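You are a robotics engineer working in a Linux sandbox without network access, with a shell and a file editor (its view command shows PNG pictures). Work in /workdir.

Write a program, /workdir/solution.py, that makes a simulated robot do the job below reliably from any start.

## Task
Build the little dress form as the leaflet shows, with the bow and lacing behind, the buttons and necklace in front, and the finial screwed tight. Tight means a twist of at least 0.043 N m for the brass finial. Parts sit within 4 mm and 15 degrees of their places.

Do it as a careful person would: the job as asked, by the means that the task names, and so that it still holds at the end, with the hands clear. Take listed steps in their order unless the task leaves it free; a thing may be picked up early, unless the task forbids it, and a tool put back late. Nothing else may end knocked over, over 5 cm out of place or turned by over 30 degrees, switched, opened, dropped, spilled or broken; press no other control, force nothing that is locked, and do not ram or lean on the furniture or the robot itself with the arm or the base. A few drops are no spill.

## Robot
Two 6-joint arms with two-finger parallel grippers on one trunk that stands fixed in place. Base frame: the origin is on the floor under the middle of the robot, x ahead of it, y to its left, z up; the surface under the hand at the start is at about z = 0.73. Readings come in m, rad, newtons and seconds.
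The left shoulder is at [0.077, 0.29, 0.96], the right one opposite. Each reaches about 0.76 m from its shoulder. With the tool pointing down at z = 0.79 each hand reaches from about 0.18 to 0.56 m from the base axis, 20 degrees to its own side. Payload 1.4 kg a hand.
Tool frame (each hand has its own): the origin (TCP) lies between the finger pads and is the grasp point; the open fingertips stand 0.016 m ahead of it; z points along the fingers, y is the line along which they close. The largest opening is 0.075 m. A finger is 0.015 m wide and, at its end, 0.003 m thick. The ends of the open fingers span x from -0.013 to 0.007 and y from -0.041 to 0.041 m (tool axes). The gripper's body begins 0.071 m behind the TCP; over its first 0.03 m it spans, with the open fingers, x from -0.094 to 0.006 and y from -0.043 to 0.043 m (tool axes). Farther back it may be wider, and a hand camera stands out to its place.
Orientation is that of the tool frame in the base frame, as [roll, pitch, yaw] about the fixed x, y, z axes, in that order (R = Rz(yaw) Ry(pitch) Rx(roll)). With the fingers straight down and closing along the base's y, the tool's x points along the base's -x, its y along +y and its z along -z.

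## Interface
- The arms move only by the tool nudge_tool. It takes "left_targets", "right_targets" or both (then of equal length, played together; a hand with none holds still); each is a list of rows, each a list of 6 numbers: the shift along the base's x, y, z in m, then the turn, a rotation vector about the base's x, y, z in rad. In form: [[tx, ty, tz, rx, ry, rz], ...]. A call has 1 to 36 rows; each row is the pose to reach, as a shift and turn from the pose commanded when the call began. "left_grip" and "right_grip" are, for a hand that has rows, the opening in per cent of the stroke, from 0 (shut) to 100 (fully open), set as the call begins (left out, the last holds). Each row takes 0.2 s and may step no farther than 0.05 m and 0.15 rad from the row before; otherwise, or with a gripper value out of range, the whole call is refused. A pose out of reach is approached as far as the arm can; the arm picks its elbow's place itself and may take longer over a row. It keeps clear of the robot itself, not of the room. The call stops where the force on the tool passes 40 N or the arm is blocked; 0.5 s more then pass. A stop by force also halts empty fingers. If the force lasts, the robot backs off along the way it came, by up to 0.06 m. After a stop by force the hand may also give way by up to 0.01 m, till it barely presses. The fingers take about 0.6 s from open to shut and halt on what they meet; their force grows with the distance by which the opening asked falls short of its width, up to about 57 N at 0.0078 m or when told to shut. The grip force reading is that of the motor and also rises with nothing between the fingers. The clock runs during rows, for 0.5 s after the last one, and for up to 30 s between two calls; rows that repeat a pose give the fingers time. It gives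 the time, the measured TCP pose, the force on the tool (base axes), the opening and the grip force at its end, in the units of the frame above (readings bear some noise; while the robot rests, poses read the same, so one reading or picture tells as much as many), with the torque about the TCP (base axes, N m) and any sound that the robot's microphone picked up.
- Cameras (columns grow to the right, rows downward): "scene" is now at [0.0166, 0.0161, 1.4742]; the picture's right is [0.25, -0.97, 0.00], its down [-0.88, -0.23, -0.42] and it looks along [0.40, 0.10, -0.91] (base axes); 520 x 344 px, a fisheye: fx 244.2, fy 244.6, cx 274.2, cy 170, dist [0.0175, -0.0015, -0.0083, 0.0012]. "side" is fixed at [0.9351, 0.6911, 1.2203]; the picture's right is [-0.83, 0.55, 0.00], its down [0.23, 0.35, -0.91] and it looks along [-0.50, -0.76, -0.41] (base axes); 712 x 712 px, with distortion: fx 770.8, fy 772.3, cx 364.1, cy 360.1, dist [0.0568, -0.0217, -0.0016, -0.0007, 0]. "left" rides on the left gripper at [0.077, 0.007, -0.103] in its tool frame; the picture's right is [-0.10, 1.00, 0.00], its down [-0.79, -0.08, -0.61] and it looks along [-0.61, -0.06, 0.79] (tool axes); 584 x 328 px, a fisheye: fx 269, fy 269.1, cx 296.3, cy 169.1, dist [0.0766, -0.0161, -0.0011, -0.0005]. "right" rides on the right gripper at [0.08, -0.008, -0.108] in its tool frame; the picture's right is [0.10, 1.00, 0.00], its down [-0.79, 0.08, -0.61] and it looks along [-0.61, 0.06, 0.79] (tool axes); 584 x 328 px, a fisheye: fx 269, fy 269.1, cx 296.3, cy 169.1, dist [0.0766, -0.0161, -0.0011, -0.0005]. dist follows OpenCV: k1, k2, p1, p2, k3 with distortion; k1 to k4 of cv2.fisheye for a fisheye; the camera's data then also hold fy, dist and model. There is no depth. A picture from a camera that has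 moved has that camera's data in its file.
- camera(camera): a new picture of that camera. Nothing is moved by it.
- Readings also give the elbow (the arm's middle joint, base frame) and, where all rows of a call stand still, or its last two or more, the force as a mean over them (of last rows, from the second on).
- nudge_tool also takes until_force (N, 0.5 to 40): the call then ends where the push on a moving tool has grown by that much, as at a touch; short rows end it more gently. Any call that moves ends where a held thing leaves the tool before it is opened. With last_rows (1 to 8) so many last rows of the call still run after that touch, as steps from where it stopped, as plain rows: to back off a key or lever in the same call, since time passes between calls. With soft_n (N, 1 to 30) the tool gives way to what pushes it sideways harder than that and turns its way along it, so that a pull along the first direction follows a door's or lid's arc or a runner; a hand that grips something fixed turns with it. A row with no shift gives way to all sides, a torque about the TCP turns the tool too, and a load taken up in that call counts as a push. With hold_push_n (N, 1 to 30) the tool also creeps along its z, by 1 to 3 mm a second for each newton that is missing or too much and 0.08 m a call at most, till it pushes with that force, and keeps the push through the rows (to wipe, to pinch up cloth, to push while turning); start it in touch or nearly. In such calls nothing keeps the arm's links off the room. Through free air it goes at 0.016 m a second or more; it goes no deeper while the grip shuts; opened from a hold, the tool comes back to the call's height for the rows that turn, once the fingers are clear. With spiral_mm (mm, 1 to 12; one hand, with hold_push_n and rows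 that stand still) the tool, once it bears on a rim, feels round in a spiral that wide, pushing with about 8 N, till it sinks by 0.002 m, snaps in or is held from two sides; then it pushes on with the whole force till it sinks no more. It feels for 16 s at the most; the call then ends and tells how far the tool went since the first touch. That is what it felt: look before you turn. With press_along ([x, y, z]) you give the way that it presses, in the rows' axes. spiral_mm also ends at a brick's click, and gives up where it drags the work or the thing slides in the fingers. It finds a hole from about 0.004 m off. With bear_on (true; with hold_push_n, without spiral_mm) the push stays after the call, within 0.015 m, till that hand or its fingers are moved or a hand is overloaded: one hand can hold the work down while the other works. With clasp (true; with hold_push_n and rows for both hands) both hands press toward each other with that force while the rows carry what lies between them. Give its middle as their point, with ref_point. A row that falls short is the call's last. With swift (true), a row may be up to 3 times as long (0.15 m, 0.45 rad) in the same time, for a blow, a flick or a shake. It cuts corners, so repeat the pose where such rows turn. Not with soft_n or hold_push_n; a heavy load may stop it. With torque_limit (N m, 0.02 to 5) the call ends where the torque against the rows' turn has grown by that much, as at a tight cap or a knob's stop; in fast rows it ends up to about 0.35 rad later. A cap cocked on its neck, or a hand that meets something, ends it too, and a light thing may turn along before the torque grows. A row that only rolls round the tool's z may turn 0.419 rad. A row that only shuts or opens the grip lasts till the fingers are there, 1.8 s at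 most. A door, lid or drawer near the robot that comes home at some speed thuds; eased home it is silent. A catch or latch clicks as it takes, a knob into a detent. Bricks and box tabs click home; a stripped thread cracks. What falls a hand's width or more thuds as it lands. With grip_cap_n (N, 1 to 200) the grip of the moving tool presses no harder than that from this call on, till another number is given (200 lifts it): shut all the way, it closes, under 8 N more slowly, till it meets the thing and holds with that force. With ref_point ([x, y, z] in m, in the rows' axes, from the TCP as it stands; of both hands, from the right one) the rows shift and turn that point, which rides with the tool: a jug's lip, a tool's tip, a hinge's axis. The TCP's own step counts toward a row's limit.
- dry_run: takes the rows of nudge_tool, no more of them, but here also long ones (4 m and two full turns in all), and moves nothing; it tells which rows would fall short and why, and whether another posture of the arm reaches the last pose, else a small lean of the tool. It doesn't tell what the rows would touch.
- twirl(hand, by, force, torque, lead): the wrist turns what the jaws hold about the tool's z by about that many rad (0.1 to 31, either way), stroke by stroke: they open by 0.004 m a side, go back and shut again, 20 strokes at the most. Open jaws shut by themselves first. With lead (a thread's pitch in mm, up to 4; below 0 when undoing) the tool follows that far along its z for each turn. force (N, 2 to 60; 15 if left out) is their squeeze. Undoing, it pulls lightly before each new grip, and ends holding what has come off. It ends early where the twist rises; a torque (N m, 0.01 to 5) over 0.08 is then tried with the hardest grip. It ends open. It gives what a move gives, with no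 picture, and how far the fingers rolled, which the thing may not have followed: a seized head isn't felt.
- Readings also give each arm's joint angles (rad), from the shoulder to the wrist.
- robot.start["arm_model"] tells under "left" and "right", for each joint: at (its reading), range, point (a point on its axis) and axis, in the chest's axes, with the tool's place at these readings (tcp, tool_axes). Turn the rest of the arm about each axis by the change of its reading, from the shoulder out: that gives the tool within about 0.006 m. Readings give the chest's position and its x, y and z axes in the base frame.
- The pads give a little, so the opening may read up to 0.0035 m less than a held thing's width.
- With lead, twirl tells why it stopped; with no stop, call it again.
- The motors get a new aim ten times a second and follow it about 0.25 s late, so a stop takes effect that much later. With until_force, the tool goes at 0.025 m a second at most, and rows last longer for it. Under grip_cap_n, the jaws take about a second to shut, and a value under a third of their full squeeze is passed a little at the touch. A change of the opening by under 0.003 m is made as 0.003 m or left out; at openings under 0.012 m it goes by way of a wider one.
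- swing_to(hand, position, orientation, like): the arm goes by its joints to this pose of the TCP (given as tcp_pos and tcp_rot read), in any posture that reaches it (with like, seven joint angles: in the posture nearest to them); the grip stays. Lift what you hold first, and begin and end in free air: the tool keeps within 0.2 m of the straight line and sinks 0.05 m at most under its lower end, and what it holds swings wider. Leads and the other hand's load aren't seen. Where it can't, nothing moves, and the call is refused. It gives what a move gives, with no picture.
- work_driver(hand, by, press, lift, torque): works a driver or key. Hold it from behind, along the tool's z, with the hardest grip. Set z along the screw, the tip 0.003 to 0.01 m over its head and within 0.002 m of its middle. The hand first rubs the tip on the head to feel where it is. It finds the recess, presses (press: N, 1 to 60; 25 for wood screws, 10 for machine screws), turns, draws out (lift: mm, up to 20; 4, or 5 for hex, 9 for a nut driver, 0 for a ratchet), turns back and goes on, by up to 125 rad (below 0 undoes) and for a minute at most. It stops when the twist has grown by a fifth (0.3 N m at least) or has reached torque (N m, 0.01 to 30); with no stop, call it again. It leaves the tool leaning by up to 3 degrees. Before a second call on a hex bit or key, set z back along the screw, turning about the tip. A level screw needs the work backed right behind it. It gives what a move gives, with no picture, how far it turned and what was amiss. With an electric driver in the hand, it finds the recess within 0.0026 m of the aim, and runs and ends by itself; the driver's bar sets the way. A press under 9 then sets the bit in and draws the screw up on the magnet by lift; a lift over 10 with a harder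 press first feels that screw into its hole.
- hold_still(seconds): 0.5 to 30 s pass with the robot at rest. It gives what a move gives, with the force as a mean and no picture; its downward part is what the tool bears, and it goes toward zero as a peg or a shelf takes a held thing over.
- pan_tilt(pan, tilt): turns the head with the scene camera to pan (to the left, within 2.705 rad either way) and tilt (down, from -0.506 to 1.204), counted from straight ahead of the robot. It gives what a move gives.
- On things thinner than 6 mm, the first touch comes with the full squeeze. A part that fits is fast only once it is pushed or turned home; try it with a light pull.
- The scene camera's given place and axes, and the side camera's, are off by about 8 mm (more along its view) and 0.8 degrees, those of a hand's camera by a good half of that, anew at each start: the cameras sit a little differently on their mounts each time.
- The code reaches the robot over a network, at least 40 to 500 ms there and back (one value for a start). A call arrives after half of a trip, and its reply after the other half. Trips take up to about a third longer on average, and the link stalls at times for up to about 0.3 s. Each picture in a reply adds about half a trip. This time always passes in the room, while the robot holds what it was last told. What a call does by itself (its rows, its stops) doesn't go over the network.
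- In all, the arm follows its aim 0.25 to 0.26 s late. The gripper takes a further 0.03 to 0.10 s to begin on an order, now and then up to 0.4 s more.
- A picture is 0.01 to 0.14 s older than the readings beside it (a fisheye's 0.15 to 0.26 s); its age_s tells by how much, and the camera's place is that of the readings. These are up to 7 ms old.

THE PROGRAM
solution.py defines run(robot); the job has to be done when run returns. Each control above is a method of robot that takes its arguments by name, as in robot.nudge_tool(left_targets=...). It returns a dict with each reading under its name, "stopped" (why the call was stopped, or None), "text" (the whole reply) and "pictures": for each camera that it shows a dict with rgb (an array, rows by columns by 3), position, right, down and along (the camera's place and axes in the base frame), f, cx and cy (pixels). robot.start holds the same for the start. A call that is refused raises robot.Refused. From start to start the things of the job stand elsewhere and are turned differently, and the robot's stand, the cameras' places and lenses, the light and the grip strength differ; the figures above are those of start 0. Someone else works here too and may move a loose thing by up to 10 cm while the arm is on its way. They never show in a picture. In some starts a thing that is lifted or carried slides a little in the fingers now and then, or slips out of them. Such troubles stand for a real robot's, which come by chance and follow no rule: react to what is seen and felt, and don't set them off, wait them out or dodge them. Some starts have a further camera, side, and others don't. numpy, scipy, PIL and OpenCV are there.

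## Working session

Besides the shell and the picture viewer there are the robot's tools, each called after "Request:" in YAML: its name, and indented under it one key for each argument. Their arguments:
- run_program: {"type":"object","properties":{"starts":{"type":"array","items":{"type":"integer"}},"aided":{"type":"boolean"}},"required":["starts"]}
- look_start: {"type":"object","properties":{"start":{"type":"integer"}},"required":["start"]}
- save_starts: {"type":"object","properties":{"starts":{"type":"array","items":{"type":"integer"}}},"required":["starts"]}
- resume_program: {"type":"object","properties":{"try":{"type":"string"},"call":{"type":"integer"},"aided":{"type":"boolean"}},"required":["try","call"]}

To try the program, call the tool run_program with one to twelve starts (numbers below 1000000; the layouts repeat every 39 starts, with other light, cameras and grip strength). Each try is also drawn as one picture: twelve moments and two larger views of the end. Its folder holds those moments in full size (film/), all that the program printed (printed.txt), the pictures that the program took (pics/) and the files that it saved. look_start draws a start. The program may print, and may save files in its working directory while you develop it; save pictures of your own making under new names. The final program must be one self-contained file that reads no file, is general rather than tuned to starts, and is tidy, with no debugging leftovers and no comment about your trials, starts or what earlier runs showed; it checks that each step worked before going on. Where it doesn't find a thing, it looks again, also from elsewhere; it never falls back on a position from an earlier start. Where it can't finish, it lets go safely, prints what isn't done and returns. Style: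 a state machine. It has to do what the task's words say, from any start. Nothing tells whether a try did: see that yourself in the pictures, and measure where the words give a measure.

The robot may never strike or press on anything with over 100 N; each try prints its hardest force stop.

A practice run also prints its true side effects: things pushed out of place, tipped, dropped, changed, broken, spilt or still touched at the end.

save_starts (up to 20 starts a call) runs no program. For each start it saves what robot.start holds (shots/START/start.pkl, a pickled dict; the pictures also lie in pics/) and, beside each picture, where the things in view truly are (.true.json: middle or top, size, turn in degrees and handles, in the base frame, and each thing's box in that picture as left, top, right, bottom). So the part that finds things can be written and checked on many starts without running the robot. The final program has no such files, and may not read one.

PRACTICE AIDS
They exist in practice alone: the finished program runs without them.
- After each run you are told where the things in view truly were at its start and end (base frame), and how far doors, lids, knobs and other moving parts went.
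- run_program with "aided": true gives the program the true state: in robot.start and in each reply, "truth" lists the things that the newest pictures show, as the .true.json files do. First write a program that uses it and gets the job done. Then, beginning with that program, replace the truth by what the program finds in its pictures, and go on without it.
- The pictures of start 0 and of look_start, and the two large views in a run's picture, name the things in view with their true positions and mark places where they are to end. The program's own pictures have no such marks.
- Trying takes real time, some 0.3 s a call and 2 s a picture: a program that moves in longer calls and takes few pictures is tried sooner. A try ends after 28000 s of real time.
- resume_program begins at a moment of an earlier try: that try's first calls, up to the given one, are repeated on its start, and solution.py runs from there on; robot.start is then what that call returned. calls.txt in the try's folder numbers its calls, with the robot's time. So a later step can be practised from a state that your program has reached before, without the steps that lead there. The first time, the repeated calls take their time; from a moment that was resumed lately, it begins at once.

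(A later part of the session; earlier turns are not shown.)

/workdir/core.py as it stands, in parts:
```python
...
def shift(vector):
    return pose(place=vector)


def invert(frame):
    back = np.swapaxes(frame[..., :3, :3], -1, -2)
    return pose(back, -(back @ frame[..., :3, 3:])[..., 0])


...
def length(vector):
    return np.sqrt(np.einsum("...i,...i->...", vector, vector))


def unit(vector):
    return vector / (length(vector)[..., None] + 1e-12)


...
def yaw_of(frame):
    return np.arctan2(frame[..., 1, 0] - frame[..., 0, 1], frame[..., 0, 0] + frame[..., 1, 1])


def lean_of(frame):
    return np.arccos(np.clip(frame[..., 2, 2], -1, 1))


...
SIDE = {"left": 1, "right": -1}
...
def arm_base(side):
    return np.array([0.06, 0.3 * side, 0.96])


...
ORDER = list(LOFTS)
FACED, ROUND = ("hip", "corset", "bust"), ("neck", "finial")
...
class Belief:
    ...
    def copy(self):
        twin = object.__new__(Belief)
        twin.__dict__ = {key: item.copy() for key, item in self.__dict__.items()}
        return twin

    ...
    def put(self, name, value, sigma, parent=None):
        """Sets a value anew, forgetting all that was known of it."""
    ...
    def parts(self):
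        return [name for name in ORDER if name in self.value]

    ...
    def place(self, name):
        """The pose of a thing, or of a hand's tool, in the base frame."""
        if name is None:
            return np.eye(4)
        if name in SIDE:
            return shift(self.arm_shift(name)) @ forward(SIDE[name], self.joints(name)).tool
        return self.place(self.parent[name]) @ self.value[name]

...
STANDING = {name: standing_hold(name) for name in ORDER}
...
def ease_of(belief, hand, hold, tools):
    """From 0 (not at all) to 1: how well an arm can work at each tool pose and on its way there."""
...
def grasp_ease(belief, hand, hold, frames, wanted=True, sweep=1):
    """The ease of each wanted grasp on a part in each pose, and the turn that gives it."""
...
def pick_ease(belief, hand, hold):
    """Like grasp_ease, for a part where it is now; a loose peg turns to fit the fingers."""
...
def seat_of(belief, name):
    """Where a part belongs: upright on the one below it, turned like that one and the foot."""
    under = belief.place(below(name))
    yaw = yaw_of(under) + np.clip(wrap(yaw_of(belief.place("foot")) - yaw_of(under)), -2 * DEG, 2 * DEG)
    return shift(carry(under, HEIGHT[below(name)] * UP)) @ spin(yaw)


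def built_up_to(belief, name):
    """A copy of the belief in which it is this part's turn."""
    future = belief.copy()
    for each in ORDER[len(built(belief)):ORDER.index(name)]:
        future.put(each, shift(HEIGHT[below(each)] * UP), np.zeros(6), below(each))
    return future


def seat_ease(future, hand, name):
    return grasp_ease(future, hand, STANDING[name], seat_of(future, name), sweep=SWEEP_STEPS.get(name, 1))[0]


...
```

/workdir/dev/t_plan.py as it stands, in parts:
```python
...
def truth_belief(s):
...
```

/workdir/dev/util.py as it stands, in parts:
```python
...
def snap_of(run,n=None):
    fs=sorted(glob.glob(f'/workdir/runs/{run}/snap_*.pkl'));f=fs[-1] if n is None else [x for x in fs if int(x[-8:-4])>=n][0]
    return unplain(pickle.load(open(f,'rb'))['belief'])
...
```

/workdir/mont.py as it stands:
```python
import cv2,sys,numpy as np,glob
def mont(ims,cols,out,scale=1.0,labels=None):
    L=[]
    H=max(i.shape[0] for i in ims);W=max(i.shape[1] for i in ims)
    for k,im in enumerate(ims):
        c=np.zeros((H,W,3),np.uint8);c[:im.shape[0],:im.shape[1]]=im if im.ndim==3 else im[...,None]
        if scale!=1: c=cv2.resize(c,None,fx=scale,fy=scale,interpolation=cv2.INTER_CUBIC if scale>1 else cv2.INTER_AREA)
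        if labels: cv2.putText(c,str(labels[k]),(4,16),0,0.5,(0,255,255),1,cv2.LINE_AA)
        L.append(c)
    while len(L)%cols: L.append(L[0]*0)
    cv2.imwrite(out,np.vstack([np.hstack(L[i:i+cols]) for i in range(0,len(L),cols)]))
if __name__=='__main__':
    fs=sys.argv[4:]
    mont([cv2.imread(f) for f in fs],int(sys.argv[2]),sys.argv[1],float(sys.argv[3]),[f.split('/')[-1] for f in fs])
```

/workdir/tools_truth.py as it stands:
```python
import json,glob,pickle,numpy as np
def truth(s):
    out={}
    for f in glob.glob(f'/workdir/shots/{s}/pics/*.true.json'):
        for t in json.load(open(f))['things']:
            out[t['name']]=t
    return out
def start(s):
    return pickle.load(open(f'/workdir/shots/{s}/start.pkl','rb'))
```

```bash
cd /workdir/dev; export OMP_NUM_THREADS=1 OPENBLAS_NUM_THREADS=1; grep -n "STATE" ../runs/042_start221/notes.txt | sed -n 1,60p | cut -c1-200; python3 - <<'EOF'
from util import *
b=snap_of('042_start221',361)
print(b.parts(), b.place('foot')[:3,3], b.place('finial')[:3,3], lean_of(b.place('finial')), b.failures)
for name in ('neck','finial'):
  fut=built_up_to(b,name)
  for hand in SIDE:
    hold=STANDING[name]
    t=grasp_ease(fut,hand,hold,seat_of(fut,name),sweep=1)[0]
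    for sw in (1,3,4,5,6,7,8):
        print(name,hand,sw,grasp_ease(fut,hand,hold,seat_of(fut,name),sweep=sw)[0].max())
hold=STANDING['finial'];fut=b
for hand in SIDE:
    tools=seat_of(fut,'finial')@hold.turns[:,None]@hold.grasps
    e=ease_of(fut,hand,hold,tools)
    print(hand); 
    tl=np.degrees(np.arctan2(-hold.grasps[:,2,0],-hold.grasps[:,2,2]))
    for j in range(len(tl)): print(f'{tl[j]:5.0f}',' '.join(f'{x*99:2.0f}' if x>0 else ' .' for x in e[:,j]))
EOF
```

```text
1:[0 t0 c1] STATE find_board 
6:[7 t10 c2] STATE survey 
20:[28 t48 c19] STATE decide 
21:[28 t48 c20] STATE fetch finial left ease 0.29 tilt -23 skew -0 spot [ 341.6 -200. ] lean 21
32:[38 t78 c21] STATE stage 
42:[47 t95 c21] STATE decide 
43:[47 t95 c22] STATE fetch bust left ease 0.79 tilt 45 skew 0 spot [ 377.3 -138.5] lean 0
55:[58 t110 c23] STATE stage 
64:[66 t123 c23] STATE decide 
65:[66 t123 c24] STATE fetch column left ease 1.00 tilt 30 skew 0 seat
75:[75 t136 c25] STATE fit 
84:[82 t146 c26] STATE recover the foot isn't where it was expected @confirm:2142 < look_at:2147 < line_up:2402 < fit:2432 < fit:2838 < g:2957
88:[85 t155 c26] STATE decide 
89:[85 t155 c26] STATE put_aside 
90:[85 t155 c26] STATE stage 
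99:[93 t165 c26] STATE decide 
100:[93 t165 c26] STATE search 
107:[102 t183 c29] STATE decide 
108:[102 t183 c29] STATE fetch corset right ease 0.96 tilt 30 skew 0 spot [ 583.8 -148.1] lean 0
122:[115 t199 c30] STATE stage 
131:[123 t208 c31] STATE decide 
132:[123 t208 c32] STATE fetch column left ease 1.00 tilt 30 skew 0 seat
142:[132 t220 c32] STATE fit 
165:[153 t251 c34] STATE decide 
166:[153 t251 c35] STATE fetch large hoop left ease 0.56 tilt 40 skew 0 seat
181:[167 t266 c36] STATE fit 
200:[184 t289 c37] STATE decide 
201:[184 t289 c38] STATE fetch middle hoop right ease 1.00 tilt 30 skew 0 seat
211:[193 t300 c38] STATE fit 
230:[210 t324 c39] STATE decide 
231:[210 t324 c40] STATE fetch small hoop left ease 1.00 tilt 30 skew 0 seat
242:[220 t339 c41] STATE fit 
269:[245 t364 c43] STATE decide 
270:[245 t364 c44] STATE fetch hip right ease 1.00 tilt 30 skew 0 seat
280:[254 t376 c44] STATE fit 
299:[271 t400 c46] STATE decide 
300:[271 t400 c46] STATE fetch corset right ease 0.96 tilt 35 skew 0 seat
312:[282 t412 c47] STATE fit 
331:[299 t435 c49] STATE decide 
332:[299 t435 c49] STATE fetch bust right ease 0.89 tilt 40 skew 0 seat
344:[310 t448 c50] STATE fit 
366:[330 t474 c52] STATE decide 
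367:[330 t474 c52] STATE fetch neck right ease 0.50 tilt 45 skew 15 seat
378:[340 t487 c53] STATE fit 
402:[361 t521 c56] STATE decide 
403:[361 t521 c56] STATE recover the finial is out of reach as it seems to lie @decide:2803 < g:2957
408:[365 t536 c56] STATE decide 
409:[365 t536 c56] STATE search 
416:[374 t555 c59] STATE decide 
417:[374 t555 c59] STATE recover the finial is out of reach as it seems to lie @decide:2803 < g:2957
419:[375 t561 c59] STATE decide 
420:[375 t561 c59] STATE search 
427:[384 t581 c62] STATE decide 
428:[384 t581 c62] STATE recover the finial is out of reach as it seems to lie @decide:2803 < g:2957
430:[385 t587 c62] STATE decide 
431:[385 t587 c62] STATE search 
438:[394 t606 c65] STATE decide 
439:[394 t606 c65] STATE recover the finial is out of reach as it seems to lie @decide:2803 < g:2957
441:[395 t613 c65] STATE decide 
442:[395 t613 c65] STATE search 
['foot', 'column', 'large hoop', 'middle hoop', 'small hoop', 'hip', 'corset', 'bust', 'neck', 'finial'] [ 0.53 -0.02  0.74] [ 0.34 -0.2   0.74] 0.003884600234396762 {'left': (array([[-0.63,  0.71,  0.33,  0.47],
       [ 0.62,  0.71, -0.34, -0.04],
       [-0.48, -0.01, -0.88,  0.8 ],
       [ 0.  ,  0.  ,  0.  ,  1.  ]]),), 'right': ()}
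neck left 1 0.9422071192798409
neck left 3 0.8870997667717385
neck left 4 0.8870997667717385
neck left 5 0.8216938226406815
neck left 6 0.8216938226406815
neck left 7 0.7374156725899008
neck left 8 0.6951768999032164
neck right 1 0.9422071192798409
neck right 3 0.9422071192798409
neck right 4 0.9408232484132611
neck right 5 0.8870997667717385
neck right 6 0.8216938226406815
neck right 7 0.8216938226406815
neck right 8 0.6538316614079838
finial left 1 0.8870997667717385
finial left 3 0.8870997667717385
finial left 4 0.8870997667717385
finial left 5 0.8216938226406815
finial left 6 0.8216938226406815
finial left 7 0.6951768999032164
finial left 8 0.6538316614079838
finial right 1 0.9422071192798409
finial right 3 0.9422071192798409
finial right 4 0.8870997667717385
finial right 5 0.8870997667717385
finial right 6 0.8216938226406815
finial right 7 0.8216938226406815
finial right 8 0.6307153028684597
left
  -60  .  .  .  .  .  .  .  .  .  .  .  .  .  .  .  .  .  .  .  .  .  .  .  .
  -55  .  .  .  .  .  .  .  .  .  .  .  .  .  .  .  .  .  .  .  .  .  .  .  .
  -50  .  .  .  .  .  .  .  .  .  .  .  .  .  .  .  .  .  .  .  .  .  .  .  .
  -45  .  .  .  .  .  .  .  .  .  .  .  .  .  .  .  .  .  .  .  .  .  .  .  .
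  -40  .  .  .  .  .  .  .  .  .  .  .  .  .  .  .  .  .  .  .  .  .  .  .  .
  -35  .  .  .  .  .  .  .  .  .  .  .  .  .  .  .  .  .  .  .  .  .  .  .  .
  -30  .  .  .  .  .  .  .  .  .  .  .  .  .  .  .  .  .  .  .  .  .  .  .  .
  -25  .  .  .  .  .  .  .  .  .  .  .  .  .  .  .  .  .  .  .  .  .  .  .  .
  -20  .  .  .  .  .  .  .  .  .  .  .  .  .  .  .  .  .  .  .  .  .  .  .  .
  -15  .  .  .  .  .  .  .  .  .  .  .  .  .  .  .  .  .  .  .  .  .  .  .  .
  -10  .  .  .  .  .  .  .  .  .  .  .  .  .  .  .  .  .  .  .  .  .  .  .  .
   -5  .  .  .  .  .  .  .  .  .  .  .  .  .  .  .  .  .  .  .  .  .  .  .  .
   -0  .  .  .  .  .  .  .  .  .  .  .  .  .  .  .  .  .  .  .  .  .  .  .  .
    5  .  .  .  .  .  .  .  .  .  .  .  .  .  .  .  .  .  .  .  .  .  .  .  .
   10  .  .  .  .  .  .  .  .  .  .  .  .  .  .  .  .  .  .  .  .  .  .  .  .
   15  .  .  .  .  .  .  .  .  .  .  .  .  .  .  .  .  .  .  .  .  .  .  .  .
   20  .  .  .  .  .  .  .  .  .  .  .  .  .  .  .  .  .  .  .  .  .  .  .  .
   25  .  .  .  .  .  .  .  .  .  .  .  .  .  .  .  .  .  .  .  .  .  .  .  .
   30  .  .  .  .  .  .  .  .  .  .  .  .  .  .  .  .  .  .  .  .  .  .  .  .
   35  .  .  .  .  .  .  .  .  .  .  .  .  .  .  .  .  .  .  .  .  .  .  .  .
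   40  .  .  .  .  .  . 67 71 25  .  .  .  .  .  .  .  .  .  .  .  .  .  .  .
   45  .  .  .  .  . 88 88 88 88 38  .  .  .  .  .  .  .  .  .  .  .  .  .  .
   50  .  .  .  . 81 81 81 81 81 81  .  .  .  .  .  .  .  .  .  .  .  .  .  .
   52  .  .  .  . 79 79 79 79 79 79  .  .  .  .  .  .  .  .  .  .  .  .  .  .
   53  .  .  .  . 77 77 77 77 77 77  .  .  .  .  .  .  .  .  .  .  .  .  .  .
   54  .  .  .  . 75 75 75 75 75 75 33  .  .  .  .  .  .  .  .  .  .  .  .  .
   56  .  .  .  . 73 73 73 73 73 73 52  .  .  .  .  .  .  .  .  .  .  .  .  .
   58  .  .  . 33 71 71 71 71 71 71 67  .  .  .  .  .  .  .  .  .  .  .  .  .
   59  .  .  . 50 69 69 69 69 69 69 69  .  .  .  .  .  .  .  .  .  .  .  .  .
   60  .  .  . 63 67 67 67 67 67 67 67  .  .  .  .  .  .  .  .  .  .  .  .  .
   62  .  .  . 65 65 65 65 65 65 65 65  .  .  .  .  .  .  .  .  .  .  .  .  .
   64  .  .  . 63 63 63 63 63 63 63 63  .  .  .  .  .  .  .  .  .  .  .  .  .
   65  .  .  . 61 61 61 61 61 61 61 61  .  .  .  .  .  .  .  .  .  .  .  .  .
   70  .  .  . 55 55 55 55 55 55 55 55  .  .  .  .  .  .  .  .  .  .  .  .  .
right
  -60  .  .  . 10  .  .  .  .  .  .  .  .  .  .  .  .  .  .  .  .  .  .  .  .
  -55  .  .  . 13  .  .  .  .  .  .  .  .  .  .  .  .  .  .  .  .  .  .  .  .
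  -50  .  .  . 15  .  .  .  .  .  .  .  .  .  .  .  .  .  .  .  .  .  .  .  .
  -45  .  .  . 11  .  .  .  .  .  .  .  .  .  .  .  .  .  .  .  .  .  .  .  .
  -40  .  .  .  .  .  .  .  .  .  .  .  .  .  .  .  .  .  .  .  .  .  .  .  .
  -35  .  .  .  .  .  .  .  .  .  .  .  .  .  .  .  .  .  .  .  .  .  .  .  .
  -30  .  .  .  .  .  .  .  .  .  .  .  .  .  .  .  .  .  .  .  .  .  .  .  .
  -25  .  .  .  .  .  .  .  .  .  .  .  .  .  .  .  .  .  .  .  .  .  .  .  .
  -20  .  .  .  .  .  .  .  .  .  .  .  .  .  .  .  .  .  .  .  .  .  .  .  .
  -15  .  .  .  .  .  .  .  .  .  .  .  .  .  .  .  .  .  .  .  .  .  .  .  .
  -10  .  .  .  .  .  .  .  .  .  .  .  .  .  .  .  .  .  .  .  .  .  .  .  .
   -5  .  .  .  .  .  .  .  .  .  .  .  .  .  .  .  .  .  .  .  .  .  .  .  .
   -0  .  .  .  .  .  .  .  .  .  .  .  .  .  .  .  .  .  .  .  .  .  .  .  .
    5  .  .  .  .  .  .  .  .  .  .  .  .  .  .  .  .  .  .  .  .  .  .  .  .
   10  .  .  .  .  .  .  .  .  .  .  .  .  .  .  .  .  .  .  .  .  .  .  .  .
   15  .  .  .  .  .  .  .  .  .  .  .  .  .  .  .  .  .  .  .  .  .  .  .  .
   20  .  .  .  .  .  .  .  .  .  .  .  .  .  .  .  .  .  .  .  .  .  .  .  .
   25  .  .  .  .  .  .  .  .  .  .  .  .  .  .  .  .  .  .  .  .  .  .  .  .
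   30  .  .  .  .  .  .  .  .  .  .  .  .  .  .  .  .  .  .  .  .  .  .  .  .
   35  .  .  .  .  .  .  .  .  .  .  .  .  .  .  .  .  .  .  .  .  .  .  .  .
   40  .  .  .  .  .  .  .  .  . 57 93 93 93 47  .  .  .  .  .  .  .  .  .  .
   45  .  .  .  .  .  .  .  . 29 88 88 88 88 88  .  .  .  .  .  .  .  .  .  .
   50  .  .  .  .  .  .  .  . 81 81 81 81 81 81 81  .  .  .  .  .  .  .  .  .
   52  .  .  .  .  .  .  .  . 79 79 79 79 79 79 79  .  .  .  .  .  .  .  .  .
   53  .  .  .  .  .  .  .  . 77 77 77 77 77 77 77  .  .  .  .  .  .  .  .  .
   54  .  .  .  .  .  .  .  . 75 75 75 75 75 75 75  .  .  .  .  .  .  .  .  .
   56  .  .  .  .  .  .  .  . 73 73 73 73 73 73 73  .  .  .  .  .  .  .  .  .
   58  .  .  .  .  .  .  .  . 71 71 71 71 71 71 71  .  .  .  .  .  .  .  .  .
   59  .  .  .  .  .  .  . 25 69 69 69 69 69 69 69  .  .  .  .  .  .  .  .  .
   60  .  .  .  .  .  .  . 41 67 67 67 67 67 67 67  .  .  .  .  .  .  .  .  .
   62  .  .  .  .  .  .  . 53 65 65 65 65 65 65 65 31  .  .  .  .  .  .  .  .
   64  .  .  .  .  .  .  . 62 63 63 63 63 63 63 63 44  .  .  .  .  .  .  .  .
   65  .  .  .  .  .  .  . 61 61 61 61 61 61 61 61 54  .  .  .  .  .  .  .  .
   70  .  .  .  .  .  .  . 55 55 55 55 55 55 55 55 55  .  .  .  .  .  .  .  .
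```

```bash
cd /workdir/dev; export OMP_NUM_THREADS=1 OPENBLAS_NUM_THREADS=1; cat ../src/85_handling.py; python3 - <<'EOF'
from util import *
b=snap_of('042_start221',361)
for name in ('finial',):
  hold=STANDING[name]
  tl=np.degrees(np.arctan2(-hold.grasps[:,2,0],-hold.grasps[:,2,2]))
  print(np.round(tl))
  for hand in SIDE:
    print(hand,np.round(pick_ease(b,hand,hold)[0]*99))
    print(hand,np.round(seat_ease(b,hand,name)*99))
EOF
```

```text
# ---------------------------------------------------------------------------------------
# Picking a part up, putting it down, and fitting it on the form.
# ---------------------------------------------------------------------------------------

# Turns of a part that make it look much the same from afar.
LOOK_ALIKES = {name: [spin(np.pi)] for name in FACED} | {
    "column": [spin(-30 * DEG), spin(30 * DEG)], "finial": [shift(HEIGHT["finial"] * UP) @ spin(np.pi, (1, 0, 0))]}
SEATED = sigmas(0.4, 0.15, 0.4, 30)
THREAD_LENGTH = 6 * MM
# What the fingers read when they are shut squarely on a peg.
PEG_READING = 8.1 * MM
# The foot's turn shows only in its peg, so views from afar may get it this much wrong.
FAR_TURN_DOUBT = 8 * DEG
WIGGLE = spin(np.array([7, -7, 0]) * DEG)


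class Lost(Setback):
    """A part has to be looked for again."""

    def __init__(self, name, why="isn't where it was expected"):
        super().__init__(f"the {name} {why}")
        self.name = name


def is_seen(name, views):
    return any(name in view.seen and view.seen[name].support > 0.6 for view in views)


def least_support(name, views):
    """How well the least sure of the views that should show a part bears its pose out."""
    return min((view.seen[name].support for view in views if name in view.seen and view.seen[name].points > 14),
               default=1.0)


def allow_slide(belief, name, factor):
    belief.loosen(name, factor * np.array([MM, 0, MM, 0.3 * DEG, 2.5 * DEG, 0.3 * DEG]), GRIP_POINT)


def home_of(belief, name):
    """The pose of a built part on the one below it, if it sits right."""
    return raised(spin(yaw_of(belief.value[name])), HEIGHT[below(name)])


def loosen_form(belief, factor):
    """Allows for the built parts having shifted within their play; it takes more to shift the foot."""
    for name in built(belief)[:len(ORDER) - 1]:
        sigma = factor * sigmas(0.03, 0, 0, 0.03) if name == "foot" else sigmas(0.1, 0, 0.15, 0.7)
        belief.loosen(name, factor * sigma)


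def release_form(belief):
    """A form that is let go stands straight again under its own weight."""
    for name in built(belief)[1:]:
        belief.fade(name, home_of(belief, name), np.array([0.7, 0.7, 1.0, 0.4, 0.4, 1.0]))
    loosen_form(belief, 1.0)


def fit_again(belief, name, views):
    """Fits a part anew with more doubt if a view doesn't bear it out; keeps what fits better."""
    for factor in (4, 10):
        before = least_support(name, views)
        if before > 0.6:
            return
        trial, names = belief.copy(), [name]
        if belief.parent[name] in SIDE:
            allow_slide(trial, name, factor)
        elif belief.parent[name] in ORDER:
            loosen_form(trial, factor)
            names = built(belief)
        else:
            trial.loosen(name, factor * sigmas(1, 0, 0, 0 if name == "neck" else 1.5))
        again = [copy.copy(view) for view in views]
        for view in again:
            view.seen = view.seen | fit_edges(trial, view, names)
        if least_support(name, again) > max(before + 0.15, 0.7):
            belief.restore(trial)
            views[:] = again


def confirm(belief, name, views):
    """Makes sure that some views show a part, unless it is hidden in all, and that they agree with the loads."""
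    for each in dict.fromkeys([name, *filter(None, (belief.held(view.hand) for view in views))]):
        fit_again(belief, each, views)
    if any(name in view.seen for view in views) and not is_seen(name, views):
        raise Lost(name)
    return views


def look_at(rig, name, eyes):
    return confirm(rig.belief, name, [rig.look(hand) for hand in eyes])


def reconsider(belief, name, view):
    """Takes another pose for a loose part if a close view bears it out clearly better."""
    def refitted(turn):
        trial = belief.copy()
        trial.put(name, belief.value[name] @ turn, sigmas(2.5, 1.5, 6, 0 if name == "neck" else 8), "board")
        seen = fit_edges(trial, view, [name])
        return seen[name].closeness if name in seen else 0.0, trial

    if name not in view.seen:
        return False
    now, (closeness, trial) = view.seen[name], refitted(np.eye(4))
    best = trial if now.support < 0.75 and closeness > max(now.closeness + 0.1, 0.45) else None
    least = max(now.closeness, closeness, 0.35) + 0.14
    for turn in LOOK_ALIKES.get(name, []) if name != "finial" or is_lying(belief.value[name]) else []:
        closeness, trial = refitted(turn)
        if closeness > least:
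            best, least = trial, closeness
    if best:
        belief.restore(best)
    return best is not None


def miss_of(belief, hand, tool):
    """By how much the grip point is off where it would be at a tool pose."""
    return carry(belief.place(hand), GRIP_POINT) - carry(tool, GRIP_POINT)


def begin_work(rig, hand, tool):
    """Notes at which tool pose a hand is going to work, and parks the other arm unless it is well clear."""
    belief, rig.work = rig.belief, {hand: tool}
    own = placed_balls(belief, hand, belief.solve(hand, raised(tool, LIFT / 2)))
    if not (ball_gap(own[:, :3], placed_balls(belief, OTHER[hand])) - own[:, 3]).min() > 0.07:
        rig.park(OTHER[hand])


def close_on(rig, hand, hold):
    """Shuts the fingers on a part; on a round body gently at first, lest it shoot out of them."""
    least, most = hold.widths
    for opening in [0.0] if hold.kind == BY_PEG else [least - 1 * MM, 0.0]:
        rig.grip(hand, opening)
        if not least < rig.width(hand) < most:
            let_go(rig, hand, hold)
            raise Setback(f"the fingers missed the {hold.name}")


def peg_skew(rig, move):
    """How far askew the peg has stayed in the shut fingers, by their width.

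    The column's turn hardly shows, so its peg may prove to have been taken by the corners.
    """
    planned, name = wrap(yaw_of(move.turn), np.pi / 2), move.hold.name
    felt = np.arcsin(np.clip((rig.width(move.hand) / PEG_READING) ** 2 - 1, 0, 1)) / 2
    if name == "column" and felt > abs(planned) + 15 * DEG:
        let_go(rig, move.hand, move.hold)
        rig.belief.value[name] = rig.belief.value[name] @ spin(np.pi / 4)
        raise Setback("the column is turned otherwise than was thought")
    return np.clip(planned, -felt, felt)


def let_go(rig, hand, hold):
    rig.grip(hand, hold.opening)
    if rig.width(hand) < hold.opening - 4 * MM:
        rig.grip(hand, hold.opening)


def back_off(rig, hand, margin):
    """Opens a hand that shouldn't hold anything, and lifts it if something is within the margin."""
    belief = rig.belief
    if not belief.held(hand) and (rig.holds(hand) or rig.width(hand) < 0.02):
        rig.grip(hand, max(rig.width(hand) + 12 * MM, 0.03))
    room, above = Room(belief, hand), raised(belief.place(hand), LIFT)
    now = room.gaps(belief.joints(hand))
    if now < margin and room.fits(above, 0.0)[1] > min(now, TRAVEL_GAP):
        rig.glide(hand, above)


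def reach_for(rig, move):
    """Brings the hand to the move's grasp, looking on the way whether the part is as expected."""
    belief, hold, name, hand = rig.belief, move.hold, move.hold.name, move.hand

    def tool(distance=0.0):
        return drawn_back(hold, belief.place(name) @ move.turn @ move.grasp, distance)

    begin_work(rig, hand, tool())
    rig.travel(hand, belief.solve(hand, tool(LIFT)), hold.opening)
    belief.loosen(name, sigmas(1.5, 0, 0, 3))
    for distance in (0.014, 0.0):
        view = rig.look(hand)
        if reconsider(belief, name, view):
            raise Setback(f"the {name} lies otherwise than was thought")
        confirm(belief, name, [view])
        if not work_room(belief, hand, hold).fits(tool(), 0.02)[1] > WORK_GAP - 2 * MM:
            raise Setback(f"the {name} needs another grasp")
        rig.glide(hand, tool(distance))
    for _ in range(3):
        look_at(rig, name, [hand])
        if length(miss_of(belief, hand, tool())) < 1.2 * MM:
            break
        rig.glide(hand, tool())


def pull_in(rig, move):
    """Hooks a hoop and pulls it over the board to the move's spot."""
    way = shift((move.spot - rig.belief.place(move.hold.name))[:3, 3])
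    reach_for(rig, move)
    end = way @ rig.belief.place(move.hand)
    rig.glide(move.hand, end)
    rig.glide(move.hand, raised(end, LIFT))


def pick(rig, move):
    """Takes a part and lifts it."""
    belief, hold, name, hand = rig.belief, move.hold, move.hold.name, move.hand
    reach_for(rig, move)
    close_on(rig, hand, hold)
    clear = shift(way_out(belief, name)) @ belief.place(hand)
    askew = peg_skew(rig, move) if hold.kind == BY_PEG else 0.0
    belief.put(name, invert(move.grasp) @ spin(-askew), np.zeros(6), hand)
    belief.loosen(name, np.array([1.2 * MM, 0.3 * MM, 1.2 * MM, 0.7 * DEG, 2 * DEG, 0.7 * DEG]), GRIP_POINT)
    belief.loosen_turn(name, abs(askew) / 3)
    if hold.kind == ANYHOW:
        belief.loosen_along(name, np.r_[0, 0, 0, 10 * DEG * clear[2, :3]])
    rig.glide(hand, raised(clear, 5 * MM), drawn_back(hold, clear, LIFT), speed=0.012)
    sees_load(rig, hand, [hand])
    back_off(rig, hand, 0.0)


def sees_load(rig, hand, eyes):
    """Finds out how the held part sits in the fingers, where it may have slid; tells if that shows."""
    belief, name = rig.belief, rig.belief.held(hand)
    if not rig.holds(hand):
        raise Lost(name)
    allow_slide(belief, name, 1.5)
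    views = [rig.look(eye) for eye in eyes]
    fit_again(belief, name, views)
    return is_seen(name, views)


def check_load(rig, hand, eyes):
    if not sees_load(rig, hand, eyes):
        raise Setback(f"the {rig.belief.held(hand)} has slid in the fingers")


def put_down(rig, move):
    """Sets the held part on the board, at the move's spot."""
    belief, hold, name, hand = rig.belief, move.hold, move.hold.name, move.hand
    spot = invert(belief.place("board")) @ move.spot

    def tool():
        return belief.place("board") @ spot @ invert(belief.value[name])

    begin_work(rig, hand, tool())
    rig.travel(hand, belief.solve(hand, drawn_back(hold, tool(), LIFT)))
    leeway = 0.3 * MM if sees_load(rig, hand, [hand]) else 3 * MM
    rig.glide(hand, raised(tool(), 8 * MM), speed=0.012)
    rig.look(hand)
    rig.glide(hand, raised(tool(), leeway), speed=0.004)
    let_go(rig, hand, hold)
    if is_lying(spot):
        belief.put(name, spot, sigmas(3, 0.5, 2, 8), "board")
    else:
        rest = shift(spot[:3, 3] * (1, 1, 0)) @ spin(yaw_of(spot))
        belief.put(name, rest, sigmas(1.5 + 10 * lean_of(spot), 0.2, 0.2, 0 if name in ROUND else 3), "board")
    rig.glide(hand, drawn_back(hold, belief.place(hand), LIFT), speed=0.012)
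    look_at(rig, name, [hand])


def socket_yaw(belief, view):
    """How the square hole in the neck's underside is turned, and how clearly it shows."""
    along, way = grid(np.linspace(-0.8, 0.8, 5), np.arange(4) * np.pi / 2)
    square = carry(spin(way), np.c_[0 * way + 1, along, 0 * way][:, None])[:, 0]
    x, y = grid(*[np.arange(-10, 10, 0.4) * MM] * 2)
    places = belief.place("neck") @ shift(np.c_[x, y, 0 * x])
    reds = np.log(cv2.GaussianBlur(view.image[..., 0], (0, 0), 0.6) + 5)
    yaws, scores = np.arange(-45, 45, 1.5) * DEG, []
    view.aim(belief)
    for yaw in yaws:
        inner, outer = (sample(reds, view.pixels(carry(places @ spin(yaw), half * MM * square))) for half in (4, 5.9))
        scores.append(((outer - inner).mean(-1) - (outer - inner).std(-1)).max())
    return np.angle(np.sum(np.square(scores) ** 2 * np.exp(4j * yaws))) / 4, np.ptp(scores)


def show_socket(rig, hand):
    """Holds the neck's underside to the other hand's camera to learn how it is turned."""
    belief, eye = rig.belief, OTHER[hand]
    for _ in range(3):
        x, y, z, swing, tilt = rig.random.uniform(
            (0.25, -0.2, 0.85, -1.7, 1.2), (0.5, 0.2, 1.05, 0.0, 2.0), (1500, 5)).T
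        tools = shift(np.c_[x, y, z]) @ tool_turn(SIDE[hand] * swing, tilt)
        rig.park(eye)
        q, gaps = Room(belief, hand).fits(tools, 0.2)
        necks = tools @ belief.value["neck"]
        wanted = unit(arm_base(SIDE[eye]) + [0.3, 0.0, 0.0] - necks[:, :3, 3])
        rig.travel(hand, q[np.argmax(gaps.clip(None, 0.06) * (1 - dot(necks[:, :3, 2], wanted)))])
        neck = belief.place("neck")
        if watch(rig, eye, carry(neck, 6 * MM * np.array([(1, 0, -1), (-1, 0, -1), (0, 1, -1), (0, -1, -1)])),
                 lambda rays: (-rays @ neck[:3, 2]).clip(0) ** 4):
            check_load(rig, hand, [hand])
            yaw, clearness = socket_yaw(belief, rig.picture(eye))
            if clearness > 0.15:
                belief.value["neck"] = belief.value["neck"] @ spin(yaw)
                return
    raise Setback("the neck's socket can't be made out")


def turn_for_seat(belief, hand, name):
    """Of the held part's like turns, takes the one that is easiest at its seat."""
    turns = turns_by(np.pi / 2) if name == "neck" else STANDING[name].turns
    tools = seat_of(belief, name) @ turns @ invert(belief.value[name])
    ease = ease_of(belief, hand, STANDING[name], tools)
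    if name == "finial":
        ease = np.min([np.roll(ease, steps) for steps in range(SWEEP_STEPS[name])], 0)
    belief.value[name] = belief.value[name] @ invert(turns[ease.argmax()])
    return ease.max() > 0


def watch_seat(rig, hand, name):
    """The hands whose cameras see a seat, once the other one has been brought to look at it."""
    belief, seat = rig.belief, seat_of(rig.belief, name)
    tool = seat @ invert(belief.value[name])
    points = carry(seat, np.array([(0, 0, -0.012), (0, 0, 0.0), (0, 0, 0.012 if name in ROUND else 0.035)]))

    def liking(rays):
        past_finger = (1 + rays @ unit(np.cross(tool[:3, 1], UP))) ** 2 if name in ROUND else 1.0
        return past_finger * (0.25 + (rays @ tool[:3, 1]) ** 2) / (1 + ((rays[:, 2] - 0.25) / 0.35) ** 2)

    clear_of = belief.solve(hand, raised(tool, 14 * MM))
    return [hand, OTHER[hand]] if watch(rig, OTHER[hand], points, liking, [clear_of]) else [hand]


def line_up(rig, hand, lenient):
    """Brings the held part just over the peg or stud that it goes on; gives the cameras in use.

    Unless lenient, a small part has to show well to the other hand's camera too.
    """
    belief, name = rig.belief, rig.belief.held(hand)
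    hover = 3.5 * MM + (8 * MM if name == "finial" else PEG_RISE)

    def tool(height):
        return raised(seat_of(belief, name), height) @ invert(belief.value[name])

    begin_work(rig, hand, tool(0.0))
    rig.travel(hand, belief.solve(hand, tool(LIFT)))
    eyes = watch_seat(rig, hand, name)
    if below(name) == "foot":
        belief.loosen_turn("foot", FAR_TURN_DOUBT)
    check_load(rig, hand, eyes)
    for attempt in range(6):
        rig.glide(hand, tool(hover), speed=0.008 if attempt == 0 else 0.003)
        if not rig.holds(hand):
            raise Lost(name)
        allow_slide(belief, name, 0.4)
        views = look_at(rig, below(name), eyes)
        miss = gap(raised(seat_of(belief, name), hover), belief.place(name))
        sure = is_seen(name, views) and (attempt > 2 or least_support(name, views) > 0.6)
        if name in ROUND and not lenient:
            sure = sure and all(name in view.seen and view.seen[name].support > 0.68 for view in views[1:])
        if sure and length(miss[:2]) < (0.7 + 0.15 * attempt) * MM and length(miss[3:]) < 2 * DEG:
            return eyes
    raise Setback(f"the {name} can't be lined up")


def lower(rig, hand, height):
    """Lowers the held part to a height over its seat; where it catches, it is turned to and fro."""
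    belief, name = rig.belief, rig.belief.held(hand)
    tools = raised(seat_of(belief, name), height) @ WIGGLE @ invert(belief.value[name])

    def too_high():
        return miss_of(belief, hand, tools[-1])[2]

    rig.glide(hand, tools[-1], speed=0.003)
    if 2 * MM < too_high() < 4 * MM:
        rig.glide(hand, tools[-1], speed=0.003)
    if too_high() > 2.5 * MM and name != "finial":
        rig.glide(hand, *tools, speed=0.004)
    if too_high() > 2.5 * MM or not rig.holds(hand):
        raise Setback(f"the {name} doesn't go on")


def fit(rig, hand, lenient):
    """Puts the held part on its peg and checks that it has gone home."""
    belief, name = rig.belief, rig.belief.held(hand)
    eyes = line_up(rig, hand, lenient)
    lower(rig, hand, 6 * MM)
    lower(rig, hand, 0.7 * MM)
    let_go(rig, hand, STANDING[name])
    release_form(belief)
    turn = spin(yaw_of(invert(belief.place(below(name))) @ belief.place(name)))
    belief.put(name, raised(turn, HEIGHT[below(name)]), sigmas(0.6, 1.5, 1.5, 0 if name == "neck" else 2),
               below(name))
    rig.glide(hand, raised(belief.place(hand), LIFT), speed=0.008)
    look_at(rig, name, eyes)
    check_home(belief, name)


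def check_home(belief, name):
    """A part that doesn't sit right down on the one below it counts as loose."""
    home = home_of(belief, name)
    off = gap(home, belief.value[name])
    if off[2] > 2 * MM + THREAD_LENGTH * (name == "finial") or length(off[3:5]) > 5 * DEG:
        belief.hand_over(name, "board")
        raise Setback(f"the {name} hasn't gone home")
    if name == "finial":
        put_on_stud(belief, off[2])
    else:
        belief.pin(name, home, SEATED)


def put_on_stud(belief, thread_left):
    belief.put("finial", shift((HEIGHT["neck"] + thread_left) * UP), sigmas(0, 0.5, 0, 0), "neck")


def find_on_form(rig, name):
    """Looks from several sides for a missing part at or over its seat; tells if it is there."""
    belief, eyes = rig.belief, free_hands(rig.belief)
    points = carry(seat_of(belief, name), np.outer([-0.02, HEIGHT[name] + 0.02], UP))
    for attempt in range(3):
        hand, side = eyes[attempt % len(eyes)], spin(2.1 * attempt)[0, :3]
        watch(rig, hand, points, lambda rays: (1.2 + rays @ side) ** 2 / (1 + ((rays[:, 2] - 0.35) / 0.3) ** 2))
        view, trials = rig.look(hand), []
        for rise in np.linspace(0, PEG_RISE, 3):
            trial = belief.copy()
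            loosen_form(trial, 3)
            trial.put(name, shift((HEIGHT[below(name)] + rise) * UP),
                      sigmas(1 + 200 * rise, 2, 2 + 400 * rise, 0 if name in ROUND else 6), below(name))
            seen = fit_edges(trial, view, built(trial)).get(name)
            if seen and seen.points > 20 and seen.support > 0.7 and seen.closeness > 0.45:
                trials.append((seen.closeness, trial))
        if trials:
            belief.restore(max(trials, key=lambda each: each[0])[1])
            return True
    return False


[-60. -55. -50. -45. -40. -35. -30. -25. -20. -15. -10.  -5.  -0.   5.  10.  15.  20.  25.  30.  35.  40.  45.  50.  52.  53.  54.  56.  58.  59.  60.  62.  64.  65.  70.]
left [ 0.  0.  0.  0.  0. 17. 19. 20. 21.  0.  0.  0.  0.  0.  0.  0.  0. 95. 99. 97. 93. 88.  0.  0.  0.  0.  0.  0.  0.  0.  0.  0.  0.  0.]
left [ 0.  0.  0.  0.  0.  0.  0.  0.  0.  0.  0.  0.  0.  0.  0.  0.  0.  0.  0.  0.  0.  0.  0.  0.  0.  0.  0. 33. 50. 63. 65. 63. 61. 55.]
right [ 0.  0.  0.  0.  0. 34. 38. 42. 47. 52. 58. 65. 72. 78. 85. 91. 96. 98. 99. 97. 93. 88.  0.  0.  0.  0.  0.  0.  0.  0.  0.  0.  0.  0.]
right [ 0.  0.  0.  0.  0.  0.  0.  0.  0.  0.  0.  0.  0.  0.  0.  0.  0.  0.  0.  0.  0.  0.  0.  0.  0.  0.  0.  0. 25. 41. 53. 62. 61. 55.]
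```

```bash
cd /workdir/dev; export OMP_NUM_THREADS=1 OPENBLAS_NUM_THREADS=1; grep -h "recover the" ../runs/0{3,4}*/notes.txt | sed 's/.*recover //; s/ @.*//' | sort | uniq -c | sort -rn; python3 - <<'EOF'
from t_plan import *
for s in range(39):
    b=truth_belief(s);F=b.place('foot');B=b.place('board')
    print(s,np.round(F[:2,3],3),round(np.degrees(yaw_of(F))),np.round((invert(B)@F)[:2,3],3),round(np.degrees(yaw_of(B))),np.round([length(F[:2,3]-arm_base(x)[:2]) for x in (1,-1)],3))
EOF
```

```text
     48 the large hoop is out of reach as it seems to lie
     28 the arm stopped: a held thing left the tool
     25 the finial is out of reach
     24 the finial is out of reach as it seems to lie
     19 the hip isn't where it was expected
     19 the bust is out of reach as it seems to lie
     12 the right arm has no free way
     12 the column doesn't go on
      6 the corset is out of reach as it seems to lie
      4 the left arm stopped: out of reach
      4 the finial lies otherwise than was thought
      4 the finial isn't where it was expected
      3 the right arm stopped: stopped in row 5 (right hand): the held thing left the tool; the commanded pose is now the measured one
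      3 the neck isn't where it was expected
      3 the middle hoop isn't where it was expected
      3 the left arm stopped: stopped in row 5 (left hand): the held thing left the tool; the commanded pose is now the measured one
      3 the hip needs another grasp
      3 the column isn't where it was expected
      3 the bust isn't where it was expected
      2 the small hoop isn't where it was expected
      2 the left arm stopped: stopped in row 4 (left hand): the held thing left the tool; the commanded pose is now the measured one
      2 the large hoop isn't where it was expected
      2 the foot isn't where it was expected
      2 the fingers missed the bust
      1 the right arm stopped: stopped in row 7 (right hand): the held thing left the tool; the commanded pose is now the measured one
      1 the right arm stopped: stopped in row 10 (right hand): the held thing left the tool; the commanded pose is now the measured one
      1 the right arm stopped: out of reach
      1 the right arm can't reach
      1 the neck doesn't go on
      1 the neck can't be lined up
      1 the left arm stopped: stopped in row 8 (left hand): the held thing left the tool; the commanded pose is now the measured one
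      1 the left arm stopped: stopped in row 7 (left hand): the held thing left the tool; the commanded pose is now the measured one
      1 the left arm stopped: stopped in row 12 (left hand): the held thing left the tool; the commanded pose is now the measured one
      1 the left arm stopped: stopped in row 11 (left hand): the held thing left the tool; the commanded pose is now the measured one
      1 the left arm stopped: stopped in row 10 (left hand): the held thing left the tool; the commanded pose is now the measured one
      1 the large hoop doesn't go on
      1 the corset needs another grasp
      1 the corset lies otherwise than was thought
      1 the corset can't be lined up
0 [ 0.51 -0.09] -135 [ 0.   -0.03] -135 [0.59 0.5 ]
1 [ 0.42 -0.05] -90 [-0.   -0.03] -90 [0.5  0.44]
2 [ 0.47 -0.04] -135 [-0.   -0.03] -135 [0.54 0.48]
3 [ 0.44 -0.09] -135 [ 0.   -0.03] -135 [0.54 0.43]
4 [ 0.38 -0.06] -135 [ 0.   -0.03] -135 [0.48 0.4 ]
5 [ 0.47 -0.12] -135 [-0.   -0.03] -135 [0.59 0.45]
6 [ 0.51 -0.09] -135 [-0.   -0.03] -135 [0.59 0.5 ]
7 [ 0.44 -0.16] -135 [ 0.   -0.03] -135 [0.59 0.4 ]
8 [ 0.41 -0.04] -135 [ 0.   -0.03] -135 [0.49 0.44]
9 [ 0.47 -0.03] -135 [ 0.   -0.03] -135 [0.53 0.49]
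10 [ 0.42 -0.05] -90 [-0.   -0.03] -90 [0.5  0.44]
11 [0.47 0.02] -135 [-0.   -0.03] -135 [0.5  0.52]
12 [0.47 0.03] -135 [ 0.   -0.03] -135 [0.49 0.53]
13 [ 0.47 -0.12] -135 [-0.   -0.03] -135 [0.59 0.45]
14 [ 0.44 -0.09] -135 [ 0.   -0.03] -135 [0.54 0.43]
15 [ 0.37 -0.16] -135 [ 0.   -0.03] -135 [0.55 0.34]
16 [ 0.41 -0.05] -91 [ 0.   -0.03] -91 [0.5  0.43]
17 [ 0.4  -0.11] -134 [ 0.   -0.03] -134 [0.54 0.39]
18 [ 0.41 -0.03] -135 [-0.   -0.03] -135 [0.48 0.44]
19 [ 0.37 -0.09] -135 [ 0.   -0.03] -135 [0.49 0.38]
20 [ 0.44 -0.09] -135 [ 0.   -0.03] -135 [0.54 0.43]
21 [ 0.43 -0.  ] -135 [-0.   -0.03] -135 [0.48 0.47]
22 [0.47 0.04] -134 [ 0.   -0.03] -134 [0.49 0.54]
23 [ 0.4  -0.12] -135 [-0.   -0.03] -135 [0.54 0.39]
24 [ 0.44 -0.01] -135 [ 0.   -0.03] -135 [0.49 0.47]
25 [ 0.44 -0.09] -135 [ 0.   -0.03] -135 [0.54 0.43]
26 [ 0.47 -0.05] -135 [-0.   -0.03] -135 [0.54 0.48]
27 [ 0.41 -0.07] -90 [-0.   -0.03] -90 [0.5  0.42]
28 [0.47 0.02] -135 [-0.   -0.03] -135 [0.5  0.52]
29 [ 0.4  -0.05] -135 [-0.   -0.03] -135 [0.49 0.42]
30 [ 0.37 -0.09] -135 [ 0.   -0.03] -135 [0.49 0.38]
31 [ 0.45 -0.07] -134 [-0.   -0.03] -134 [0.53 0.45]
32 [ 0.4  -0.05] -135 [-0.   -0.03] -135 [0.49 0.42]
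33 [ 0.4  -0.05] -135 [-0.   -0.03] -135 [0.49 0.42]
34 [ 0.36 -0.07] -135 [ 0.   -0.03] -135 [0.48 0.38]
35 [ 0.42 -0.05] -90 [-0.   -0.03] -90 [0.5  0.44]
36 [0.47 0.02] -135 [-0.   -0.03] -135 [0.5  0.52]
37 [ 0.4  -0.05] -135 [-0.   -0.03] -135 [0.49 0.42]
38 [ 0.4  -0.05] -135 [-0.   -0.03] -135 [0.49 0.42]
```

```bash
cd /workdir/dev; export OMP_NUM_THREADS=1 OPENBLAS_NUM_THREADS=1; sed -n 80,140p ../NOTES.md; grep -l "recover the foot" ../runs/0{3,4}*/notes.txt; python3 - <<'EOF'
from t_plan import *
b0=truth_belief(26)
def tl(h): return np.degrees(np.arctan2(-h.grasps[:,2,0],-h.grasps[:,2,2]))
for d in (0,.02,.04,.06,.08,.1,.12):
  for yawoff in (0,):
    b=b0.copy();B=b.place('board');F=b.place('foot');u=unit((F[:3,3]-arm_base(-1))*(1,1,0))
    b.value['board']=shift(d*u)@b.value['board']
    for n in ORDER[1:]: b.put(n,shift([0.3,0,0]),np.zeros(6),'board')
    F=b.place('foot');o=[]
    for n in ORDER[1:]:
        fut=built_up_to(b,n);h=STANDING[n];t=tl(h)
        lim=45.1 if n in ROUND else 66
        r=[]
        for sw in ([1] if n not in ROUND else [1,3,4,5,6,7,8]):
            r.append(max((grasp_ease(fut,hand,h,seat_of(fut,n),sweep=sw)[0]*(t<lim+5*(n=='neck'))).max() for hand in SIDE))
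        o.append(n[:3]+' '+'/'.join(f'{x*99:.0f}' for x in r))
    fut=built_up_to(b,'finial');h=STANDING['finial']
    o.append('regrasp '+'/'.join(f"{99*max(grasp_ease(fut,hand,h,seat_of(fut,'finial'),sweep=sw)[0].max() for hand in SIDE):.0f}" for sw in (5,6,7,8)))
    print(np.round([length(F[:2,3]-arm_base(x)[:2]) for x in (1,-1)],3),'  '.join(o))
EOF
```

```text
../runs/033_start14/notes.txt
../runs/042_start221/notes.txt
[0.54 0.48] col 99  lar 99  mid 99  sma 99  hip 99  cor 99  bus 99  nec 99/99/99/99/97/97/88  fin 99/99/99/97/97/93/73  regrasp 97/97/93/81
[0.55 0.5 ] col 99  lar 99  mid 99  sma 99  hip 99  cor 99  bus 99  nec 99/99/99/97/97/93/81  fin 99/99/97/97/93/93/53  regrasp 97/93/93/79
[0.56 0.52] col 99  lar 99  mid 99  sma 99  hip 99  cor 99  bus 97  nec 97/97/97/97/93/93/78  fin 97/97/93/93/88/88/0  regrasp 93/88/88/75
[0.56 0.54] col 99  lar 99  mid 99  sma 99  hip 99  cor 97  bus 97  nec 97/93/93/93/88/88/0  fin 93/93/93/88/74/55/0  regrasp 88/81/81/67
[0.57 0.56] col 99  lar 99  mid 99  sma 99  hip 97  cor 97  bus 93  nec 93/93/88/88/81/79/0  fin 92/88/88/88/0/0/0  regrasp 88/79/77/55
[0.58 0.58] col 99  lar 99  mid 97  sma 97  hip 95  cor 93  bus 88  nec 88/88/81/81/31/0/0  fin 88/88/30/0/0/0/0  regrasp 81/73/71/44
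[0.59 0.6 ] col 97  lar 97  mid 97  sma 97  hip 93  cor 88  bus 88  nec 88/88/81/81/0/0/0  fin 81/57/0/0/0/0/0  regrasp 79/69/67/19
```

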